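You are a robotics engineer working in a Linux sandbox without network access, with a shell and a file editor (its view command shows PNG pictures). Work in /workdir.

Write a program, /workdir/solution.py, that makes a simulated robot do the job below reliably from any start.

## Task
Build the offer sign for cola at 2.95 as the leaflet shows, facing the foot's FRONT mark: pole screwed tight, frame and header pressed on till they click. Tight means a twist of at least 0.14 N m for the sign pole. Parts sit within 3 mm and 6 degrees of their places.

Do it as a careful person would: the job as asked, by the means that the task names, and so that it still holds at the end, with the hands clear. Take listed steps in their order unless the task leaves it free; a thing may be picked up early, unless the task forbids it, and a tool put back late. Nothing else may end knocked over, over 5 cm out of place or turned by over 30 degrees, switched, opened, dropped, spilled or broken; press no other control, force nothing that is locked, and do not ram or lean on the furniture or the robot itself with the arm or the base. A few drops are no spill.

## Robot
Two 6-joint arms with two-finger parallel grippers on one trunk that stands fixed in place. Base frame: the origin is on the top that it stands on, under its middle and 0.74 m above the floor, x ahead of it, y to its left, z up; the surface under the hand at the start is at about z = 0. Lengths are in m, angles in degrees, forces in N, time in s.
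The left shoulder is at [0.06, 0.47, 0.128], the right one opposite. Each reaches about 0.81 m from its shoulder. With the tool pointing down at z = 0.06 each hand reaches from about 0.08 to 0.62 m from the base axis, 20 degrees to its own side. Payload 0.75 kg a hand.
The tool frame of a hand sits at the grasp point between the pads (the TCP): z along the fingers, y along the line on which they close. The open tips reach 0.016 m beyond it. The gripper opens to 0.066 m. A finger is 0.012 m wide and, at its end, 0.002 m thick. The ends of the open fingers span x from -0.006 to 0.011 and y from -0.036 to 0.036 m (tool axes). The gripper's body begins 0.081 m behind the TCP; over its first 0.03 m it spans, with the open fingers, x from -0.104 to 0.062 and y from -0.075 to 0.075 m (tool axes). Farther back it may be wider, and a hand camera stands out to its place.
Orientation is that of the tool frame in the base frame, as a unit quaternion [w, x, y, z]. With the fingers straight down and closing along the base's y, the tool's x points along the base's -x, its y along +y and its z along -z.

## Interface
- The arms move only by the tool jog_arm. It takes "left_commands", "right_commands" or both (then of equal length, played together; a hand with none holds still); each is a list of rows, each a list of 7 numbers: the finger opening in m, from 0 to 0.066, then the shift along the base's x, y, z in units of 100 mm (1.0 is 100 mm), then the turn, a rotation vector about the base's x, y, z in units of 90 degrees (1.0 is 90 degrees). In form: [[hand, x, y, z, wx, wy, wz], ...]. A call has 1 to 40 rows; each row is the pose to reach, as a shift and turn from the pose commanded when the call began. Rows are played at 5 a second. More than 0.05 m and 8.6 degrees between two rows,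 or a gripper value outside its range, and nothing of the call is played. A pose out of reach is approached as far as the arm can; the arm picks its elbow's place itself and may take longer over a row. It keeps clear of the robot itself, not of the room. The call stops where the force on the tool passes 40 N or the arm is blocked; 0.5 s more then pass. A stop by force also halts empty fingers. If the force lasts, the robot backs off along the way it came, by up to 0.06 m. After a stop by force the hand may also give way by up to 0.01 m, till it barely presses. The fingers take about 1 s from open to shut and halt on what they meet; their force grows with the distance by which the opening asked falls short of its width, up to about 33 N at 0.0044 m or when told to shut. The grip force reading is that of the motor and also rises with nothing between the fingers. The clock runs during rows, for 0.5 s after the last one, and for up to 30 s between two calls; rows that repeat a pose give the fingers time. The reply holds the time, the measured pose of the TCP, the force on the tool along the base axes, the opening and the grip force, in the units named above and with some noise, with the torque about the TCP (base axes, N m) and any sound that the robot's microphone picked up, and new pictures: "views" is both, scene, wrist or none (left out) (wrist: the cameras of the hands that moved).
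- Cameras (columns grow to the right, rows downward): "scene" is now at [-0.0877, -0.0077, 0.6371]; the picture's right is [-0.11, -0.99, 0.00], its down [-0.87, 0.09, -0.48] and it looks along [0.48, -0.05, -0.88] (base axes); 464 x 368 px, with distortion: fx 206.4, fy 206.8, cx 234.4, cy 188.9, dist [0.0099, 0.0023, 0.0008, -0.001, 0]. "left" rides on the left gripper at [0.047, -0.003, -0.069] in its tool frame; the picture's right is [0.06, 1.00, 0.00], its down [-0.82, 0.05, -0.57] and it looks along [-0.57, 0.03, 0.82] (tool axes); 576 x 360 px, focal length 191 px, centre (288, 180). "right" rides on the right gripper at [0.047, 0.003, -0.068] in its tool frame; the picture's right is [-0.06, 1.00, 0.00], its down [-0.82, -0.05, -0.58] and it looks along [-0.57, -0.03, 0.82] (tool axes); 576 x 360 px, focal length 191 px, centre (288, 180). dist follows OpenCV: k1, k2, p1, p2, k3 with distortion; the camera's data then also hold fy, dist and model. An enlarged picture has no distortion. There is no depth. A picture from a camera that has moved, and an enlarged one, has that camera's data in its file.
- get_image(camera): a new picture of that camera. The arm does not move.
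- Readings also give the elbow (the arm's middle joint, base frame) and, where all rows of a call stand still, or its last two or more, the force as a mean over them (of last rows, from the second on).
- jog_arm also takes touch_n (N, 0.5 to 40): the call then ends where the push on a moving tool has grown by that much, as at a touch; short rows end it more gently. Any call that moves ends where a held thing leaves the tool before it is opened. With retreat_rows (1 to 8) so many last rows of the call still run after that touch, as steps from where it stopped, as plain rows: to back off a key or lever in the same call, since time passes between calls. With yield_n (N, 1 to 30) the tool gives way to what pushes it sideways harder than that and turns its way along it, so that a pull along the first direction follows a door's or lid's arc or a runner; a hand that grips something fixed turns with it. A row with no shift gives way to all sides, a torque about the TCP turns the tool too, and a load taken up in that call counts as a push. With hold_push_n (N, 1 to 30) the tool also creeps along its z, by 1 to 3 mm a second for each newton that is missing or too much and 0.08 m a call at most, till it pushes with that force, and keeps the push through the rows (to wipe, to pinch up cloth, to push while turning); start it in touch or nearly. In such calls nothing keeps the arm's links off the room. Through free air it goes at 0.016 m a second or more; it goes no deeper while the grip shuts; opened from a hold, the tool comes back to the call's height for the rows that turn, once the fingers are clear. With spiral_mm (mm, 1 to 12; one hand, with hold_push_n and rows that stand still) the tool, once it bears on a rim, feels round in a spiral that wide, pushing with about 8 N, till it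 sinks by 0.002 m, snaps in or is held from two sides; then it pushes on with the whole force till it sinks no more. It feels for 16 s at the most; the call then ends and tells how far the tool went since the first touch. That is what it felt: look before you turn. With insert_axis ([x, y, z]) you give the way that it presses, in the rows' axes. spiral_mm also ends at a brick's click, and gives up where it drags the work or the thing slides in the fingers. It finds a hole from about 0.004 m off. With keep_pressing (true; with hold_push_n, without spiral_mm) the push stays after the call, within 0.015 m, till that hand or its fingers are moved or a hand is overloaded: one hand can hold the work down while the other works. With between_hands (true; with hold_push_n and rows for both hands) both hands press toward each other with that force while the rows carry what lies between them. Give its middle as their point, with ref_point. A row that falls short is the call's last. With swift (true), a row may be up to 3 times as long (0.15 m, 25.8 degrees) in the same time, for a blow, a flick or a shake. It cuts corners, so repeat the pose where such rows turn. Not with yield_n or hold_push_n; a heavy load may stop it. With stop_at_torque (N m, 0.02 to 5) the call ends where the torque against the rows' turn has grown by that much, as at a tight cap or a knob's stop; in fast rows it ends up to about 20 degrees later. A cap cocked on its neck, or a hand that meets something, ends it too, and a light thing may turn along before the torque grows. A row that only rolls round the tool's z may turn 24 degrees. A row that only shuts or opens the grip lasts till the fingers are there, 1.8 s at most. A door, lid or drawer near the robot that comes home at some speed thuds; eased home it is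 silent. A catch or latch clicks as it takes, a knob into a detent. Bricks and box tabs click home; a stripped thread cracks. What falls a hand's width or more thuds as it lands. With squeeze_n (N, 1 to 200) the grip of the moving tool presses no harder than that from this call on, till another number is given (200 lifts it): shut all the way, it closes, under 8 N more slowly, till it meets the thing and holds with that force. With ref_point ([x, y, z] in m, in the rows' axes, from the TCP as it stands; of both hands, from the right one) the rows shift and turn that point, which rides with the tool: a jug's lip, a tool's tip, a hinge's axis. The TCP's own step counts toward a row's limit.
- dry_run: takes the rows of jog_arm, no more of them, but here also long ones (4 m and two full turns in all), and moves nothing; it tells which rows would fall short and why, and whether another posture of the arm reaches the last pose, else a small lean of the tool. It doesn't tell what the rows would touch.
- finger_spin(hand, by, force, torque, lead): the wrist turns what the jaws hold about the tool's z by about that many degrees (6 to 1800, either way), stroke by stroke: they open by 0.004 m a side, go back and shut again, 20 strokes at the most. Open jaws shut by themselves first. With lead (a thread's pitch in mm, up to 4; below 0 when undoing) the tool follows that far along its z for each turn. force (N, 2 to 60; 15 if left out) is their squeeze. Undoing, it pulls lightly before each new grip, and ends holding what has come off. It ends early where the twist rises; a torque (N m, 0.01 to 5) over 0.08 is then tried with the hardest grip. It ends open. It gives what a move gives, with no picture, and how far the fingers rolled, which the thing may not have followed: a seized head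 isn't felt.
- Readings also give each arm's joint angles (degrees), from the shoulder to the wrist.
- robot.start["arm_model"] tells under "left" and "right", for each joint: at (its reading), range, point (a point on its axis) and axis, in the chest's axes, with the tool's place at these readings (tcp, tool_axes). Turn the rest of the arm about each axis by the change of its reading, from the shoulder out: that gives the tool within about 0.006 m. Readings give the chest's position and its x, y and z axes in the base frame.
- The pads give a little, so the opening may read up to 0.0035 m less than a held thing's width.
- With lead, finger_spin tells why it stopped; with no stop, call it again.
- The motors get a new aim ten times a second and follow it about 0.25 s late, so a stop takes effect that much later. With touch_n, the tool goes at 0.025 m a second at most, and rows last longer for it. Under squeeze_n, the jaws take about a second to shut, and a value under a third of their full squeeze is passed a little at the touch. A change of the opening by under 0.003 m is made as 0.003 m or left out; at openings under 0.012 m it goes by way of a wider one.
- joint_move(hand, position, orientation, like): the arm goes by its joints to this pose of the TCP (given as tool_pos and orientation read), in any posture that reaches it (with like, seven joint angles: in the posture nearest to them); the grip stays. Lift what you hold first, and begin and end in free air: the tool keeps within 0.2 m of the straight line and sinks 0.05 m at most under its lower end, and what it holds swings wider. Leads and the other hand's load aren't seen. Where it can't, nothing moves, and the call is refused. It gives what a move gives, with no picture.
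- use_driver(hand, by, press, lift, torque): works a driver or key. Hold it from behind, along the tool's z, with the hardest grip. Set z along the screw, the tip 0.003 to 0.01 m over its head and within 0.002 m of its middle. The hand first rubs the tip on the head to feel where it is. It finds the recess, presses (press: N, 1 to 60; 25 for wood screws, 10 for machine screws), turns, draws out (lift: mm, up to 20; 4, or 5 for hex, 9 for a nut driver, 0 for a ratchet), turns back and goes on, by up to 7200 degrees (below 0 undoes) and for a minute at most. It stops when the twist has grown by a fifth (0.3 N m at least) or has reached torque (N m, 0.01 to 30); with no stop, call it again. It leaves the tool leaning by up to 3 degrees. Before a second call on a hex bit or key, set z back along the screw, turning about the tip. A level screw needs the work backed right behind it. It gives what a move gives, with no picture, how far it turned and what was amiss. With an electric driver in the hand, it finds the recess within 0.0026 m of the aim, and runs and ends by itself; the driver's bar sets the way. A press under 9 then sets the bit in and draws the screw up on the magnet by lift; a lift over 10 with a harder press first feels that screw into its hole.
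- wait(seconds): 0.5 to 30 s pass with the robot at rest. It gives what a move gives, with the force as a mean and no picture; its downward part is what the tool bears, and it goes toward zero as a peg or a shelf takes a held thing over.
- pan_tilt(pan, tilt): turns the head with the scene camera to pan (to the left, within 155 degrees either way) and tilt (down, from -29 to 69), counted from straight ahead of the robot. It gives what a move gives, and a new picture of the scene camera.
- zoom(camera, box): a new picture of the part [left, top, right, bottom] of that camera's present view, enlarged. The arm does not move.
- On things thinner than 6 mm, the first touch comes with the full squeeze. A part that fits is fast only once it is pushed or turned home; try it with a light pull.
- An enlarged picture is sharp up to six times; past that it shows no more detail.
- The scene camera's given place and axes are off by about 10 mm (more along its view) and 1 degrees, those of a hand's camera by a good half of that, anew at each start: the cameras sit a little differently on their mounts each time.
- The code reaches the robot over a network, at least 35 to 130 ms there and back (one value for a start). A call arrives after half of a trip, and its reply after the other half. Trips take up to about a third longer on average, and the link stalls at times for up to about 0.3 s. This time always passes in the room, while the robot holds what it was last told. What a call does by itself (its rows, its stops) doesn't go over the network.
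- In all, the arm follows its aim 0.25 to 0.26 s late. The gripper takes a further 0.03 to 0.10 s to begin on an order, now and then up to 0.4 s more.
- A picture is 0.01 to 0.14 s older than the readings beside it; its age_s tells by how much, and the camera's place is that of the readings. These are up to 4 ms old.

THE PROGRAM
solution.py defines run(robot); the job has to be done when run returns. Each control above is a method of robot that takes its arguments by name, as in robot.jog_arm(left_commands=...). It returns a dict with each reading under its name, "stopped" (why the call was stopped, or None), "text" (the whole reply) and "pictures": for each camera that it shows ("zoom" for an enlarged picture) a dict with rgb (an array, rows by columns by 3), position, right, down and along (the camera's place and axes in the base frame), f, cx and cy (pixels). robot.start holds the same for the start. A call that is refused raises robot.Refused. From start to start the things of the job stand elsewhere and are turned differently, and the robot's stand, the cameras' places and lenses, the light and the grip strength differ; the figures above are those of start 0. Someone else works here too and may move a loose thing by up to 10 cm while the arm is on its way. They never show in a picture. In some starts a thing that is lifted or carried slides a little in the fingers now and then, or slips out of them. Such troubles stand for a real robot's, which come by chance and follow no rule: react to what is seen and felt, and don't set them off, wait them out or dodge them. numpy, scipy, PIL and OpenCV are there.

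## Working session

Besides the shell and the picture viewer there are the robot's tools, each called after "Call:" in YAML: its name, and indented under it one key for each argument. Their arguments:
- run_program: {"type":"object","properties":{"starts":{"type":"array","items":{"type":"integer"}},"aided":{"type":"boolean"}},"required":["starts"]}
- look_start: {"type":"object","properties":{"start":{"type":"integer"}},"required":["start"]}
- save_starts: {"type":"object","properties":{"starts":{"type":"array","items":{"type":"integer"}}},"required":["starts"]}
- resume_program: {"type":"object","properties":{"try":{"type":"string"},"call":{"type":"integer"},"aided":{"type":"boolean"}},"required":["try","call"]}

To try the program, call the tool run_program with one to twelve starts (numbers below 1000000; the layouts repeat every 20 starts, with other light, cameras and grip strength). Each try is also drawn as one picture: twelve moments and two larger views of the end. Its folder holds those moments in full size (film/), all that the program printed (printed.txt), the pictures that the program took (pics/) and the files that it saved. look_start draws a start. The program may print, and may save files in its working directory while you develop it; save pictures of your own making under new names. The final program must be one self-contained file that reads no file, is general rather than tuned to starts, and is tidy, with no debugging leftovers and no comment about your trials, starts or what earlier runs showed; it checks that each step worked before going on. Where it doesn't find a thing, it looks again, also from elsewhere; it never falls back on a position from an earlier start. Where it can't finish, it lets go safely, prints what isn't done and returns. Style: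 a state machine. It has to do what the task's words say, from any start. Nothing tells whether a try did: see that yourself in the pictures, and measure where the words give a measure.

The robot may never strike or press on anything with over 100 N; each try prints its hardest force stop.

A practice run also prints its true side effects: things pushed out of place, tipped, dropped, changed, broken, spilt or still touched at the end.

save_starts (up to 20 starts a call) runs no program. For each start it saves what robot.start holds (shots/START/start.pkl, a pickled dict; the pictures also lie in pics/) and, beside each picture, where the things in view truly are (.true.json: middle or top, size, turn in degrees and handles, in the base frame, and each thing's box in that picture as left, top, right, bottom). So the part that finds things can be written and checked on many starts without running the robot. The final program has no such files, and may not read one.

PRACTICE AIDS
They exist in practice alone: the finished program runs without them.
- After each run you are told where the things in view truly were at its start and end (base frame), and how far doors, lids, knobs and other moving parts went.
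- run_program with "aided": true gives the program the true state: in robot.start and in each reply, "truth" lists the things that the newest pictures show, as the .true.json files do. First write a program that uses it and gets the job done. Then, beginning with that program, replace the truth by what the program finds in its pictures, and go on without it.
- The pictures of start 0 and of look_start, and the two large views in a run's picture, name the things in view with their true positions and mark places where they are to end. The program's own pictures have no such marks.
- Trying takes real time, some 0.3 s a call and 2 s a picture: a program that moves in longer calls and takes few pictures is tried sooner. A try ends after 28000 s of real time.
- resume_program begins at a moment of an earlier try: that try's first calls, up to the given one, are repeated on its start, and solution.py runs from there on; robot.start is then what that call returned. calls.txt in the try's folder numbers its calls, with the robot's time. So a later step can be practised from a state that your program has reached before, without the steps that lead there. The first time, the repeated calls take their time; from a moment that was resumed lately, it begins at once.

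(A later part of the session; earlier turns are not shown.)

```bash
cd /workdir && cat src/g_cell.py && ls runs/062* && ls runs/062*/*
```

```text
# ---------------------------------------------------------------- moving and looking

RUN_UP = np.array([1, -1.5, -1.5, 1.5, 1.5, 3]) * DEG
FRICTION = np.array([0.25, 0.65, 0.65, 0.15, 0.3, 0.4]) * DEG
ROW_UNITS = np.repeat([0.1, np.pi / 2], 3)
STIFFNESS = np.array([250, 280, 185, 45, 45, 10])
PARKED = {"left": at(340, 470, 260, DOWN), "right": at(340, -470, 260, DOWN)}
NEAR = spread(40, 40, 40, 20, 20, 20)
SLIP = spread(7, 0.1, 7, 0.3, 10, 0.3)
LEAN = spread(1, 1, 1, 4, 2, 1)
PAD = at(2, 0, 8)
LEAST_QUALITY = {"foot": 0.65, "holder": 0.45, "pole": 0.35, "left fingers": 0.68, "right fingers": 0.68}


def edge_on(T, eye):
    return abs(unit(T[:3, 3] - eye) @ T[:3, 1]) < 0.25


def blur(name, shape, T, eye):
    """The errors that a fit is prone to: along the line of sight, and in the plane of a flat part seen edge on."""
    errors = [np.r_[0.005 * (apply(T, shape.corners.mean(0)) - eye), 0, 0, 0]]
    if name in (*TILES, "frame", "header") and edge_on(T, eye):
        shift, angle = (12 * MM, 20 * DEG) if name in TILES else (2 * MM, 1.5 * DEG)
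        errors += [np.r_[shift * T[:3, 0], 0, 0, 0], np.r_[shift * T[:3, 2], 0, 0, 0], np.r_[0, 0, 0, angle * T[:3, 1]]]
    return np.transpose(errors) @ errors


class Trouble(Exception):
    """A step did not work."""


class Stopped(Trouble):
    """A move ended before its goal."""


class Missing(Trouble):
    """A thing has to be looked for again."""

    def __init__(self, name, why="is not where it was"):
        super().__init__(f"the {name} {why}")
        self.name = name


class Cell:
    """The robot's controls in terms of true poses."""

    def __init__(self, robot):
        self.robot, self.world, self.readings = robot, World(), dict(robot.start)
        self.lens = dict(robot.start["pictures"])
        self.command = {hand: self.reading(hand) for hand in HANDS}
        self.lead = {hand: np.array([0.3, -0.9, 0.5, 0, -1, 0.6]) * DEG for hand in HANDS}
        self.drag = {hand: np.zeros(6) for hand in HANDS}
        self.opening, self.grasp, self.clicked = {hand: 0.066 for hand in HANDS}, {}, False
        self.nominal = {hand: inv(self.reading(hand)) @ read_camera(self.lens[hand]) for hand in HANDS}
        self.nominal["scene"] = read_camera(self.lens["scene"])
        self.take(robot.start)

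    def reading(self, hand):
        w, x, y, z = self.readings[hand + "_orientation"]
        return pose(self.readings[hand + "_tool_pos"], Rotation.from_quat([x, y, z, w]).as_matrix())

    def width(self, hand):
        return self.readings[hand + "_width"]

    def take(self, reply):
        self.readings.update(reply)
        self.clicked |= "snap" in reply.get("text", "")
        for hand in HANDS:
            if hand + "_tool_pos" in reply:
                self.world.joints[hand] = joints_for(hand, self.reading(hand))
        return reply

    def call(self, control, **arguments):
        return self.take(getattr(self.robot, control)(**arguments))

    def posture(self, hand):
        return self.world.joints[hand] + self.world.x[self.world.zero[hand]]

    def aims(self, hand, joints):
        """The commands that take the joints truly through these angles, against their sag and friction."""
        commands = []
        for before, q in zip([self.posture(hand), *joints], joints):
            self.drag[hand] = np.clip(self.drag[hand] + q - before, -FRICTION, FRICTION)
            commands.append(tool_at(hand, q - self.world.x[self.world.zero[hand]] + self.lead[hand] + self.drag[hand]))
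        return commands

    def play(self, hand, poses, **options):
        """Commands these poses, one a row."""
        for first in range(0, len(poses), 40):
            part = poses[first:first + 40]
            rows = [[self.opening[hand], *map(float, offset(T, self.command[hand]) / ROW_UNITS)] for T in part]
            before = self.world.joints[hand]
            reply = self.call("jog_arm", **{hand + "_commands": rows}, **options)
            self.world.loosen(hand, np.abs(self.world.joints[hand] - before).max() + 2 * DEG)
            self.command[hand] = self.reading(hand) if reply["stopped"] else part[-1]
            if "out of reach" in reply["text"] and not reply["stopped"]:
                self.command_anew(hand)
                raise Trouble(f"the {hand} arm fell short")
            if reply["stopped"]:
                break
        return reply

    def command_anew(self, hand):
        """Sets the commanded pose, where that is in doubt, to a known one close by."""
        here = self.reading(hand)
        x, y, z, w = map(float, Rotation.from_matrix(here[:3, :3]).as_quat())
        for inward in (0, 0.01, 0.02):
            T = pose(0.01 * Z + inward * unit(SHOULDER[hand] - here[:3, 3])) @ here
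            with contextlib.suppress(self.robot.Refused):
                self.call("joint_move", hand=hand, position=T[:3, 3].tolist(), orientation=[w, x, y, z],
                          like=self.readings[hand + "_joint angles"])
                self.command[hand] = T
                return
        self.command[hand] = here

    def follow(self, hand, poses, shift, angle=4 * DEG, **options):
        """Passes through poses at a pace of so many metres and radians a row, starting and ending softly."""
        poses = [self.command[hand], *poses]
        steps = np.array([offset(B, A) for A, B in zip(poses, poses[1:])])
        cost = np.maximum(np.linalg.norm(steps[:, :3], axis=1) / shift, np.linalg.norm(steps[:, 3:], axis=1) / angle)
        cost = np.r_[0, np.cumsum(cost + 1e-9)]
        pace = np.ones(int(cost[-1]) + 2)
        pace[[0, -1]] = 0.5
        rows = []
        for c in np.cumsum(pace) / pace.sum() * cost[-1]:
            i = min(np.searchsorted(cost, c) - 1, len(steps) - 1)
            rows.append(moved(poses[i], steps[i] * (c - cost[i]) / (cost[i + 1] - cost[i])))
        return self.play(hand, rows, **options)

    def go(self, hand, joints, shift, angle=4 * DEG):
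        reason = self.follow(hand, self.aims(hand, joints), shift, angle)["stopped"]
        if reason:
            raise Stopped(f"the {hand} arm " + ("has lost its load" if "left the tool" in reason else "was stopped"))

    def line(self, hand, T, pace=0.012):
        self.go(hand, [joints_for(hand, T)], pace)

    def travel(self, hand, T):
        """Takes the tool to a pose by a free path."""
        space = self.space(hand)
        routes = (space.path(self.posture(hand), joints_for(hand, T), margin) for margin in (0.025, 0.025, 0.015))
        route = next((route for route in routes if route is not None), None)
        if route is None:
            raise Trouble(f"the {hand} arm has no free way")
        pace = 0.7 if self.world.carried(hand) else 1
        self.go(hand, np.vstack([space.sweep(a, b) for a, b in zip(route, route[1:])]), 0.04 * pace, 7.5 * DEG * pace)
        self.correct(hand, T, 0.8)

    def correct(self, hand, T, gain):
        """Learns the joints' sag from how the tool, in free air, has missed the pose that it went to."""
        miss = joints_for(hand, T) - self.posture(hand)
        self.lead[hand] = np.clip(self.lead[hand] + gain * miss, -5 * DEG, 5 * DEG)

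    def park(self, hand):
        if not self.is_at(hand, PARKED[hand], NEAR):
            self.travel(hand, PARKED[hand])

    def withdraw(self, hand):
        """Leaves whatever the hand is near, lifting a load and drawing empty fingers back, and parks it."""
        T = self.world.place(hand)
        away = at(z=50) @ T if self.world.carried(hand) else T @ at(z=-50)
        if not self.is_at(hand, PARKED[hand], NEAR) and ease(joints_for(hand, away)) > 0:
            self.line(hand, away)
        self.park(hand)

    def is_at(self, hand, T, tolerance, point=np.eye(4)):
        """Whether a point of the tool is within the tolerance, in its own axes, of where this pose puts it."""
        return (np.abs(offset(inv(T @ point) @ self.world.place(hand) @ point, np.eye(4))) <= tolerance).all()

    def arrive(self, hand, T, way, tolerance, point=np.eye(4)):
        """Comes to a pose through a free one.

        Each try runs up from the same side, so that the joints' friction repeats and can be allowed for.
        """
        goal, free = joints_for(hand, T), joints_for(hand, way)
        if ease(goal) < -3:
            raise Trouble(f"the {hand} arm does not reach")
        for attempt in range(7):
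            self.go(hand, [free, free + RUN_UP, free, goal], 0.012, 2 * DEG)
            if self.is_at(hand, T, tolerance, point):
                return
            if attempt > 1 and not self.is_at(hand, T, 10 * tolerance, point):
                raise Trouble(f"the {hand} arm is held back")
            self.correct(hand, T, 0.4 if attempt > 1 or self.is_at(hand, T, 3 * tolerance, point) else 0.9)

    def push(self, hand, T, force):
        """Commands a pose and so much beyond it as the soft joints need to push there with this force."""
        q = joints_for(hand, T)
        slope = (tool_at(hand, q + 1e-6 * np.eye(6))[:, :3, 3] - T[:3, 3]) / 1e-6
        return self.follow(hand, self.aims(hand, [q + slope @ force / STIFFNESS]), 0.003)

    def roll(self, hand, angle, step, **options):
        """Rolls the tool about its z, so many degrees a row. Tells whether it was stopped."""
        start, count = self.command[hand], int(abs(angle) / step) + 1
        poses = [start @ at(R=rz(angle * (i + 1) / count)) for i in range(count)]
        rows = int(160 / step)
        return any(self.play(hand, poses[i:i + rows], **options)["stopped"] for i in range(0, count, rows))

    def grip(self, hand, opening, **options):
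        self.opening[hand] = min(float(opening), 0.066)
        self.play(hand, [self.command[hand]] * 2, **options)
        return self.width(hand)

    def holds(self, hand):
        width = self.grasp[hand].width
        return max(width - 0.005, 0.001) < self.width(hand) < width + 0.003

    def arm(self, hand):
        return arm_boxes(hand, self.posture(hand), self.width(hand))

    def solids(self, without=()):
        """The fixtures and the things that stand about."""
        world = self.world
        return FIXTURES + [(world.place(name), thing.shape.hull) for name, thing in world.things.items()
                           if len(thing.shape.hull) and not {*without, *HANDS} & {*world.lineage(name)}]

    def space(self, hand):
        """The room that an arm has with what it carries."""
        world, other = self.world, OTHER[hand]
        load = [apply(world.relative(name), skin(SHAPES[name].hull, 0.012)) for name in world.carried(hand)]
        held = [(world.place(name), SHAPES[name].hull) for name in world.carried(other)]
        return Space(hand, np.vstack([hand_points(self.width(hand)), *load]), self.solids() + self.arm(other) + held)

    def turn_head(self, pan):
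        self.lens["scene"] = self.call("pan_tilt", pan=pan, tilt=60)["pictures"]["scene"]
        self.nominal["scene"] = read_camera(self.lens["scene"])

    def picture(self, camera, points, margin):
        """An enlarged picture that holds these points; None where they are out of view."""
        lens = self.lens[camera]
        height, width = lens["rgb"].shape[:2]
        Q = apply(inv(self.world.camera(camera, self.nominal[camera])), points)
        Q = Q[Q[:, 2] > 0.02]
        if not len(Q):
            return None
        uv, border = Q[:, :2] / Q[:, 2:] * lens["f"] + [lens["cx"], lens["cy"]], margin * lens["f"] / Q[:, 2:]
        size = np.array([width, height])
        lo, hi = np.maximum((uv - border).min(0), 0), np.minimum((uv + border).max(0), size)
        if (hi <= lo).any():
            return None
        half = size / 2 * np.clip(((hi - lo) / size).max(), 1 / 6, 0.99)
        middle = np.clip((lo + hi) / 2, half, size - half)
        box = [*map(float, middle - half), *map(float, middle + half)]
        return self.call("zoom", camera=camera, box=box)["pictures"]["zoom"]

    def view(self, camera, picture, name, alone=False):
        """A picture for finding a thing in, knowing what blocks the sight (alone: but for what rides on it)."""
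        world = self.world
        blockers = [(thing.shape, world.place(other)) for other, thing in world.things.items()
                    if len(thing.shape.hull) and other != name and not (alone and name in world.lineage(other))]
        blockers += [(Shape(np.c_[boxes.reshape(-1, 6) / MM, np.zeros(len(boxes))]), T)
                     for hand in HANDS if hand != camera for T, boxes in self.arm(hand)]
        view = View(picture, world.camera(camera, self.nominal[camera]), blockers)
        if camera in HANDS and name in SHAPES:
            for side, shadow in itertools.product((-1, 1), FINGER_SHADOWS):
                if name in world.riders(camera):
                    finger = Convex((shadow + [0, self.grasp[camera].width / 2 + MM, 0]) * [1, side, 1])
                    blockers.append((finger, world.place(camera)))
                else:
                    view.cover(apply(world.place(camera), (shadow + [0, self.width(camera) / 2, 0]) * [1, side, 1]))
        return view

    def uncertainty(self, camera, name):
        """The standard deviation of the place in which a camera sees a thing."""
        return np.sqrt(np.diag(self.world.expect(name, camera, self.nominal[camera])[1])[:3].max())

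    def bar(self, camera, name):
        """The quality that a fit needs: less for the foot in a free view, more for the faint pole in a wide search."""
        if name == "foot" and camera in HANDS and not self.world.carried(camera):
            return 0.55
        if name == "pole" and self.uncertainty(camera, name) > 0.01:
            return 0.5
        return LEAST_QUALITY.get(name, 0.5)

    def sight(self, camera, names, detail=None):
        """Looks at things in a picture of them all, and in one of some points of detail. Gives those that it finds."""
        world = self.world
        self.call("wait", seconds=0.5)
        margin = 3 * max(self.uncertainty(camera, name) for name in names) + 4 * MM
        corners = np.vstack([apply(world.place(name), world.things[name].shape.corners) for name in names])
        pictures = [self.picture(camera, points, margin) for points in (corners, detail) if points is not None]
        found = []
        for name in names:
            views = [self.view(camera, picture, name) for picture in pictures if picture is not None]
            if views and self.absorb(camera, name, views, self.bar(camera, name)):
                found.append(name)
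        return found

    def shifts(self, name, eye):
        """Where a part may have got to unnoticed: pose on its parent, spread, and the quality that proves it."""
        thing = self.world.things[name]
        if thing.parent == "holder":
            return [(thing.reference, LEAN, 0.6)]
        if name not in SHAPES or thing.parent not in HANDS or (name in TILES and edge_on(self.world.place(name), eye)):
            return []
        twists = () if edge_on(self.world.place(name), eye) else (-20, 20, -40, 40, -60, 60)
< truncated lines 299-11331 >
1150_zoom.png
1151_zoom.json
1151_zoom.png
1152_zoom.json
1152_zoom.png
1153_zoom.json
1153_zoom.png
1154_zoom.json
1154_zoom.png
1157_zoom.json
1157_zoom.png
1158_zoom.json
1158_zoom.png
1161_zoom.json
1161_zoom.png
1164_zoom.json
1164_zoom.png
1166_left.json
1166_left.png
1168_left.json
1168_left.png
116_zoom.json
116_zoom.png
1170_left.json
1170_left.png
1172_left.json
1172_left.png
1179_zoom.json
1179_zoom.png
117_zoom.json
117_zoom.png
1182_zoom.json
1182_zoom.png
1185_zoom.json
1185_zoom.png
1186_zoom.json
1186_zoom.png
1189_zoom.json
1189_zoom.png
1195_zoom.json
1195_zoom.png
1197_left.json
1197_left.png
1199_left.json
1199_left.png
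1201_left.json
1201_left.png
1203_left.json
1203_left.png
1210_zoom.json
1210_zoom.png
1211_zoom.json
1211_zoom.png
1212_zoom.json
1212_zoom.png
1213_zoom.json
1213_zoom.png
1214_zoom.json
1214_zoom.png
1215_zoom.json
1215_zoom.png
1216_zoom.json
1216_zoom.png
1217_zoom.json
1217_zoom.png
1218_zoom.json
1218_zoom.png
1221_zoom.json
1221_zoom.png
1222_zoom.json
1222_zoom.png
1225_zoom.json
1225_zoom.png
1229_zoom.json
1229_zoom.png
1231_left.json
1231_left.png
1233_left.json
1233_left.png
1235_left.json
1235_left.png
1237_left.json
1237_left.png
1242_zoom.json
1242_zoom.png
1246_zoom.json
1246_zoom.png
1249_zoom.json
1249_zoom.png
1253_zoom.json
1253_zoom.png
1262_zoom.json
1262_zoom.png
1263_zoom.json
1263_zoom.png
1264_zoom.json
1264_zoom.png
1265_zoom.json
1265_zoom.png
1266_zoom.json
1266_zoom.png
1267_zoom.json
1267_zoom.png
1268_zoom.json
1268_zoom.png
1269_zoom.json
1269_zoom.png
1270_zoom.json
1270_zoom.png
1274_zoom.json
1274_zoom.png
1277_zoom.json
1277_zoom.png
1280_zoom.json
1280_zoom.png
1284_zoom.json
1284_zoom.png
1289_zoom.json
1289_zoom.png
1295_zoom.json
1295_zoom.png
1296_zoom.json
1296_zoom.png
1298_zoom.json
1298_zoom.png
1299_zoom.json
1299_zoom.png
129_zoom.json
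129_zoom.png
1309_zoom.json
1309_zoom.png
1310_zoom.json
1310_zoom.png
1312_zoom.json
1312_zoom.png
1313_zoom.json
1313_zoom.png
1319_zoom.json
1319_zoom.png
1320_zoom.json
1320_zoom.png
1322_zoom.json
1322_zoom.png
1323_zoom.json
1323_zoom.png
132_zoom.json
132_zoom.png
1330_zoom.json
1330_zoom.png
1331_zoom.json
1331_zoom.png
1333_zoom.json
1333_zoom.png
1334_zoom.json
1334_zoom.png
1337_zoom.json
1337_zoom.png
1341_zoom.json
1341_zoom.png
1344_zoom.json
1344_zoom.png
1347_zoom.json
1347_zoom.png
1352_zoom.json
1352_zoom.png
1357_zoom.json
1357_zoom.png
1364_zoom.json
1364_zoom.png
1365_zoom.json
1365_zoom.png
1366_zoom.json
1366_zoom.png
1367_zoom.json
1367_zoom.png
1368_zoom.json
1368_zoom.png
1369_zoom.json
1369_zoom.png
1370_zoom.json
1370_zoom.png
1374_zoom.json
1374_zoom.png
1375_zoom.json
1375_zoom.png
1389_zoom.json
1389_zoom.png
1390_zoom.json
1390_zoom.png
1403_zoom.json
1403_zoom.png
1404_zoom.json
1404_zoom.png
1405_zoom.json
1405_zoom.png
1406_zoom.json
1406_zoom.png
1407_zoom.json
1407_zoom.png
1408_zoom.json
1408_zoom.png
1409_zoom.json
1409_zoom.png
1410_zoom.json
1410_zoom.png
1411_zoom.json
1411_zoom.png
1414_zoom.json
1414_zoom.png
1415_zoom.json
1415_zoom.png
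1429_zoom.json
1429_zoom.png
1430_zoom.json
1430_zoom.png
1431_zoom.json
1431_zoom.png
1432_zoom.json
1432_zoom.png
1433_zoom.json
1433_zoom.png
1434_zoom.json
1434_zoom.png
1435_zoom.json
1435_zoom.png
1438_zoom.json
1438_zoom.png
1439_zoom.json
1439_zoom.png
1442_zoom.json
1442_zoom.png
1443_zoom.json
1443_zoom.png
144_zoom.json
144_zoom.png
1459_zoom.json
1459_zoom.png
1460_zoom.json
1460_zoom.png
1461_zoom.json
1461_zoom.png
1462_zoom.json
1462_zoom.png
1463_zoom.json
1463_zoom.png
1464_zoom.json
1464_zoom.png
1465_zoom.json
1465_zoom.png
1468_zoom.json
1468_zoom.png
1469_zoom.json
1469_zoom.png
1484_zoom.json
1484_zoom.png
1485_zoom.json
1485_zoom.png
1488_zoom.json
1488_zoom.png
1491_zoom.json
1491_zoom.png
1496_zoom.json
1496_zoom.png
1499_zoom.json
1499_zoom.png
1503_zoom.json
1503_zoom.png
1507_zoom.json
1507_zoom.png
1510_zoom.json
1510_zoom.png
1515_zoom.json
1515_zoom.png
1521_zoom.json
1521_zoom.png
1527_zoom.json
1527_zoom.png
1528_zoom.json
1528_zoom.png
1530_zoom.json
1530_zoom.png
1531_zoom.json
1531_zoom.png
1541_zoom.json
1541_zoom.png
1542_zoom.json
1542_zoom.png
1544_zoom.json
1544_zoom.png
1545_zoom.json
1545_zoom.png
1549_zoom.json
1549_zoom.png
1550_zoom.json
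1550_zoom.png
1552_zoom.json
1552_zoom.png
1553_zoom.json
1553_zoom.png
1560_zoom.json
1560_zoom.png
1561_zoom.json
1561_zoom.png
1563_zoom.json
1563_zoom.png
1564_zoom.json
1564_zoom.png
1567_zoom.json
1567_zoom.png
156_zoom.json
156_zoom.png
1572_zoom.json
1572_zoom.png
1575_zoom.json
1575_zoom.png
1579_zoom.json
1579_zoom.png
1584_zoom.json
1584_zoom.png
1589_zoom.json
1589_zoom.png
1590_zoom.json
1590_zoom.png
1592_zoom.json
1592_zoom.png
1593_zoom.json
1593_zoom.png
1608_zoom.json
1608_zoom.png
1609_zoom.json
1609_zoom.png
1610_zoom.json
1610_zoom.png
1611_zoom.json
1611_zoom.png
1612_zoom.json
1612_zoom.png
1613_zoom.json
1613_zoom.png
1614_zoom.json
1614_zoom.png
1617_zoom.json
1617_zoom.png
1618_zoom.json
1618_zoom.png
1621_zoom.json
1621_zoom.png
1626_zoom.json
1626_zoom.png
1631_zoom.json
1631_zoom.png
1634_zoom.json
1634_zoom.png
1638_zoom.json
1638_zoom.png
1639_zoom.json
1639_zoom.png
1644_zoom.json
1644_zoom.png
1647_zoom.json
1647_zoom.png
1651_zoom.json
1651_zoom.png
1658_zoom.json
1658_zoom.png
1665_zoom.json
1665_zoom.png
1666_zoom.json
1666_zoom.png
1668_zoom.json
1668_zoom.png
1669_zoom.json
1669_zoom.png
166_zoom.json
166_zoom.png
1677_zoom.json
1677_zoom.png
1678_zoom.json
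1678_zoom.png
1680_zoom.json
1680_zoom.png
1681_zoom.json
1681_zoom.png
1687_zoom.json
1687_zoom.png
1688_zoom.json
1688_zoom.png
1690_zoom.json
1690_zoom.png
1691_zoom.json
1691_zoom.png
1698_zoom.json
1698_zoom.png
1699_zoom.json
1699_zoom.png
1701_zoom.json
1701_zoom.png
1702_zoom.json
1702_zoom.png
1705_zoom.json
1705_zoom.png
1708_zoom.json
1708_zoom.png
1711_zoom.json
1711_zoom.png
1714_zoom.json
1714_zoom.png
1719_zoom.json
1719_zoom.png
1725_zoom.json
1725_zoom.png
1726_zoom.json
1726_zoom.png
1728_zoom.json
1728_zoom.png
1729_zoom.json
1729_zoom.png
1739_zoom.json
1739_zoom.png
1740_zoom.json
1740_zoom.png
1742_zoom.json
1742_zoom.png
1743_zoom.json
1743_zoom.png
1748_zoom.json
1748_zoom.png
1749_zoom.json
1749_zoom.png
1751_zoom.json
1751_zoom.png
1752_zoom.json
1752_zoom.png
1762_zoom.json
1762_zoom.png
1763_zoom.json
1763_zoom.png
1765_zoom.json
1765_zoom.png
1766_zoom.json
1766_zoom.png
1771_zoom.json
1771_zoom.png
1772_zoom.json
1772_zoom.png
1774_zoom.json
1774_zoom.png
1775_zoom.json
1775_zoom.png
1781_zoom.json
1781_zoom.png
1782_zoom.json
1782_zoom.png
1784_zoom.json
1784_zoom.png
1785_zoom.json
1785_zoom.png
1789_zoom.json
1789_zoom.png
178_zoom.json
178_zoom.png
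1790_zoom.json
1790_zoom.png
1792_zoom.json
1792_zoom.png
1793_zoom.json
1793_zoom.png
1800_zoom.json
1800_zoom.png
1801_zoom.json
1801_zoom.png
1803_zoom.json
1803_zoom.png
1804_zoom.json
1804_zoom.png
1810_zoom.json
1810_zoom.png
1811_zoom.json
1811_zoom.png
1813_zoom.json
1813_zoom.png
1814_zoom.json
1814_zoom.png
1821_zoom.json
1821_zoom.png
1822_zoom.json
1822_zoom.png
1824_zoom.json
1824_zoom.png
1825_zoom.json
1825_zoom.png
190_zoom.json
190_zoom.png
191_zoom.json
191_zoom.png
193_zoom.json
193_zoom.png
194_zoom.json
194_zoom.png
197_zoom.json
197_zoom.png
201_zoom.json
201_zoom.png
204_zoom.json
204_zoom.png
210_zoom.json
210_zoom.png
215_zoom.json
215_zoom.png
218_zoom.json
218_zoom.png
223_zoom.json
223_zoom.png
226_zoom.json
226_zoom.png
229_zoom.json
229_zoom.png
235_zoom.json
235_zoom.png
242_zoom.json
242_zoom.png
243_zoom.json
243_zoom.png
245_zoom.json
245_zoom.png
246_zoom.json
246_zoom.png
257_zoom.json
257_zoom.png
258_zoom.json
258_zoom.png
260_zoom.json
260_zoom.png
261_zoom.json
261_zoom.png
275_zoom.json
275_zoom.png
276_zoom.json
276_zoom.png
278_zoom.json
278_zoom.png
279_zoom.json
279_zoom.png
282_zoom.json
282_zoom.png
286_zoom.json
286_zoom.png
289_zoom.json
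289_zoom.png
297_zoom.json
297_zoom.png
302_zoom.json
302_zoom.png
310_zoom.json
310_zoom.png
311_zoom.json
311_zoom.png
312_zoom.json
312_zoom.png
313_zoom.json
313_zoom.png
314_zoom.json
314_zoom.png
316_zoom.json
316_zoom.png
317_zoom.json
317_zoom.png
318_zoom.json
318_zoom.png
321_zoom.json
321_zoom.png
322_zoom.json
322_zoom.png
325_zoom.json
325_zoom.png
332_zoom.json
332_zoom.png
334_left.json
334_left.png
341_zoom.json
341_zoom.png
344_zoom.json
344_zoom.png
347_zoom.json
347_zoom.png
352_zoom.json
352_zoom.png
356_zoom.json
356_zoom.png
361_zoom.json
361_zoom.png
365_zoom.json
365_zoom.png
370_zoom.json
370_zoom.png
374_zoom.json
374_zoom.png
379_zoom.json
379_zoom.png
382_zoom.json
382_zoom.png
386_zoom.json
386_zoom.png
390_zoom.json
390_zoom.png
394_zoom.json
394_zoom.png
399_zoom.json
399_zoom.png
403_zoom.json
403_zoom.png
407_zoom.json
407_zoom.png
411_zoom.json
411_zoom.png
415_zoom.json
415_zoom.png
421_zoom.json
421_zoom.png
426_zoom.json
426_zoom.png
430_zoom.json
430_zoom.png
434_zoom.json
434_zoom.png
438_zoom.json
438_zoom.png
441_zoom.json
441_zoom.png
446_zoom.json
446_zoom.png
449_zoom.json
449_zoom.png
453_zoom.json
453_zoom.png
459_zoom.json
459_zoom.png
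462_zoom.json
462_zoom.png
466_zoom.json
466_zoom.png
470_zoom.json
470_zoom.png
475_zoom.json
475_zoom.png
478_zoom.json
478_zoom.png
482_zoom.json
482_zoom.png
485_zoom.json
485_zoom.png
490_zoom.json
490_zoom.png
494_zoom.json
494_zoom.png
498_zoom.json
498_zoom.png
502_zoom.json
502_zoom.png
506_zoom.json
506_zoom.png
510_zoom.json
510_zoom.png
513_zoom.json
513_zoom.png
514_zoom.json
514_zoom.png
528_zoom.json
528_zoom.png
529_zoom.json
529_zoom.png
530_zoom.json
530_zoom.png
531_zoom.json
531_zoom.png
532_zoom.json
532_zoom.png
533_zoom.json
533_zoom.png
534_zoom.json
534_zoom.png
537_zoom.json
537_zoom.png
538_zoom.json
538_zoom.png
551_zoom.json
551_zoom.png
552_zoom.json
552_zoom.png
553_zoom.json
553_zoom.png
554_zoom.json
554_zoom.png
555_zoom.json
555_zoom.png
556_zoom.json
556_zoom.png
557_zoom.json
557_zoom.png
558_zoom.json
558_zoom.png
559_zoom.json
559_zoom.png
562_zoom.json
562_zoom.png
563_zoom.json
563_zoom.png
575_zoom.json
575_zoom.png
576_zoom.json
576_zoom.png
577_zoom.json
577_zoom.png
578_zoom.json
578_zoom.png
579_zoom.json
579_zoom.png
580_zoom.json
580_zoom.png
581_zoom.json
581_zoom.png
582_zoom.json
582_zoom.png
585_zoom.json
585_zoom.png
586_zoom.json
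586_zoom.png
599_zoom.json
599_zoom.png
600_zoom.json
600_zoom.png
601_zoom.json
601_zoom.png
602_zoom.json
602_zoom.png
603_zoom.json
603_zoom.png
604_zoom.json
604_zoom.png
605_zoom.json
605_zoom.png
606_zoom.json
606_zoom.png
609_zoom.json
609_zoom.png
610_zoom.json
610_zoom.png
622_zoom.json
622_zoom.png
623_zoom.json
623_zoom.png
624_zoom.json
624_zoom.png
625_zoom.json
625_zoom.png
626_zoom.json
626_zoom.png
627_zoom.json
627_zoom.png
628_zoom.json
628_zoom.png
631_zoom.json
631_zoom.png
632_zoom.json
632_zoom.png
646_zoom.json
646_zoom.png
647_zoom.json
647_zoom.png
648_zoom.json
648_zoom.png
649_zoom.json
649_zoom.png
650_zoom.json
650_zoom.png
651_zoom.json
651_zoom.png
652_zoom.json
652_zoom.png
653_zoom.json
653_zoom.png
656_zoom.json
656_zoom.png
657_zoom.json
657_zoom.png
670_zoom.json
670_zoom.png
671_zoom.json
671_zoom.png
672_zoom.json
672_zoom.png
673_zoom.json
673_zoom.png
674_zoom.json
674_zoom.png
675_zoom.json
675_zoom.png
676_zoom.json
676_zoom.png
677_zoom.json
677_zoom.png
678_zoom.json
678_zoom.png
682_zoom.json
682_zoom.png
683_zoom.json
683_zoom.png
697_zoom.json
697_zoom.png
698_zoom.json
698_zoom.png
699_zoom.json
699_zoom.png
700_zoom.json
700_zoom.png
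701_zoom.json
701_zoom.png
702_zoom.json
702_zoom.png
703_zoom.json
703_zoom.png
704_zoom.json
704_zoom.png
705_zoom.json
705_zoom.png
708_zoom.json
708_zoom.png
709_zoom.json
709_zoom.png
721_zoom.json
721_zoom.png
722_zoom.json
722_zoom.png
723_zoom.json
723_zoom.png
725_zoom.json
725_zoom.png
726_zoom.json
726_zoom.png
727_zoom.json
727_zoom.png
728_zoom.json
728_zoom.png
729_zoom.json
729_zoom.png
730_zoom.json
730_zoom.png
733_zoom.json
733_zoom.png
734_zoom.json
734_zoom.png
747_zoom.json
747_zoom.png
748_zoom.json
748_zoom.png
749_zoom.json
749_zoom.png
750_zoom.json
750_zoom.png
751_zoom.json
751_zoom.png
752_zoom.json
752_zoom.png
753_zoom.json
753_zoom.png
754_zoom.json
754_zoom.png
757_zoom.json
757_zoom.png
758_zoom.json
758_zoom.png
770_zoom.json
770_zoom.png
771_zoom.json
771_zoom.png
772_zoom.json
772_zoom.png
774_zoom.json
774_zoom.png
775_zoom.json
775_zoom.png
776_zoom.json
776_zoom.png
777_zoom.json
777_zoom.png
778_zoom.json
778_zoom.png
781_zoom.json
781_zoom.png
782_zoom.json
782_zoom.png
794_zoom.json
794_zoom.png
795_zoom.json
795_zoom.png
796_zoom.json
796_zoom.png
797_zoom.json
797_zoom.png
798_zoom.json
798_zoom.png
799_zoom.json
799_zoom.png
800_zoom.json
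800_zoom.png
801_zoom.json
801_zoom.png
802_zoom.json
802_zoom.png
805_zoom.json
805_zoom.png
806_zoom.json
806_zoom.png
818_zoom.json
818_zoom.png
819_zoom.json
819_zoom.png
820_zoom.json
820_zoom.png
821_zoom.json
821_zoom.png
822_zoom.json
822_zoom.png
823_zoom.json
823_zoom.png
824_zoom.json
824_zoom.png
825_zoom.json
825_zoom.png
829_zoom.json
829_zoom.png
830_zoom.json
830_zoom.png
844_zoom.json
844_zoom.png
845_zoom.json
845_zoom.png
846_zoom.json
846_zoom.png
847_zoom.json
847_zoom.png
848_zoom.json
848_zoom.png
849_zoom.json
849_zoom.png
850_zoom.json
850_zoom.png
851_zoom.json
851_zoom.png
852_zoom.json
852_zoom.png
853_zoom.json
853_zoom.png
856_zoom.json
856_zoom.png
857_zoom.json
857_zoom.png
869_zoom.json
869_zoom.png
870_zoom.json
870_zoom.png
871_zoom.json
871_zoom.png
872_zoom.json
872_zoom.png
873_zoom.json
873_zoom.png
874_zoom.json
874_zoom.png
875_zoom.json
875_zoom.png
876_zoom.json
876_zoom.png
877_zoom.json
877_zoom.png
878_zoom.json
878_zoom.png
881_zoom.json
881_zoom.png
882_zoom.json
882_zoom.png
895_zoom.json
895_zoom.png
896_zoom.json
896_zoom.png
897_zoom.json
897_zoom.png
898_zoom.json
898_zoom.png
899_zoom.json
899_zoom.png
900_zoom.json
900_zoom.png
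901_zoom.json
901_zoom.png
904_zoom.json
904_zoom.png
905_zoom.json
905_zoom.png
918_zoom.json
918_zoom.png
919_zoom.json
919_zoom.png
920_zoom.json
920_zoom.png
921_zoom.json
921_zoom.png
922_zoom.json
922_zoom.png
923_zoom.json
923_zoom.png
924_zoom.json
924_zoom.png
925_zoom.json
925_zoom.png
928_zoom.json
928_zoom.png
929_zoom.json
929_zoom.png
942_zoom.json
942_zoom.png
943_zoom.json
943_zoom.png
944_zoom.json
944_zoom.png
945_zoom.json
945_zoom.png
946_zoom.json
946_zoom.png
947_zoom.json
947_zoom.png
948_zoom.json
948_zoom.png
949_zoom.json
949_zoom.png
952_zoom.json
952_zoom.png
953_zoom.json
953_zoom.png
967_zoom.json
967_zoom.png
968_zoom.json
968_zoom.png
969_zoom.json
969_zoom.png
970_zoom.json
970_zoom.png
971_zoom.json
971_zoom.png
972_zoom.json
972_zoom.png
973_zoom.json
973_zoom.png
974_zoom.json
974_zoom.png
975_zoom.json
975_zoom.png
976_zoom.json
976_zoom.png
979_zoom.json
979_zoom.png
980_zoom.json
980_zoom.png
995_zoom.json
995_zoom.png
996_zoom.json
996_zoom.png
997_zoom.json
997_zoom.png
998_zoom.json
998_zoom.png
999_zoom.json
999_zoom.png
```

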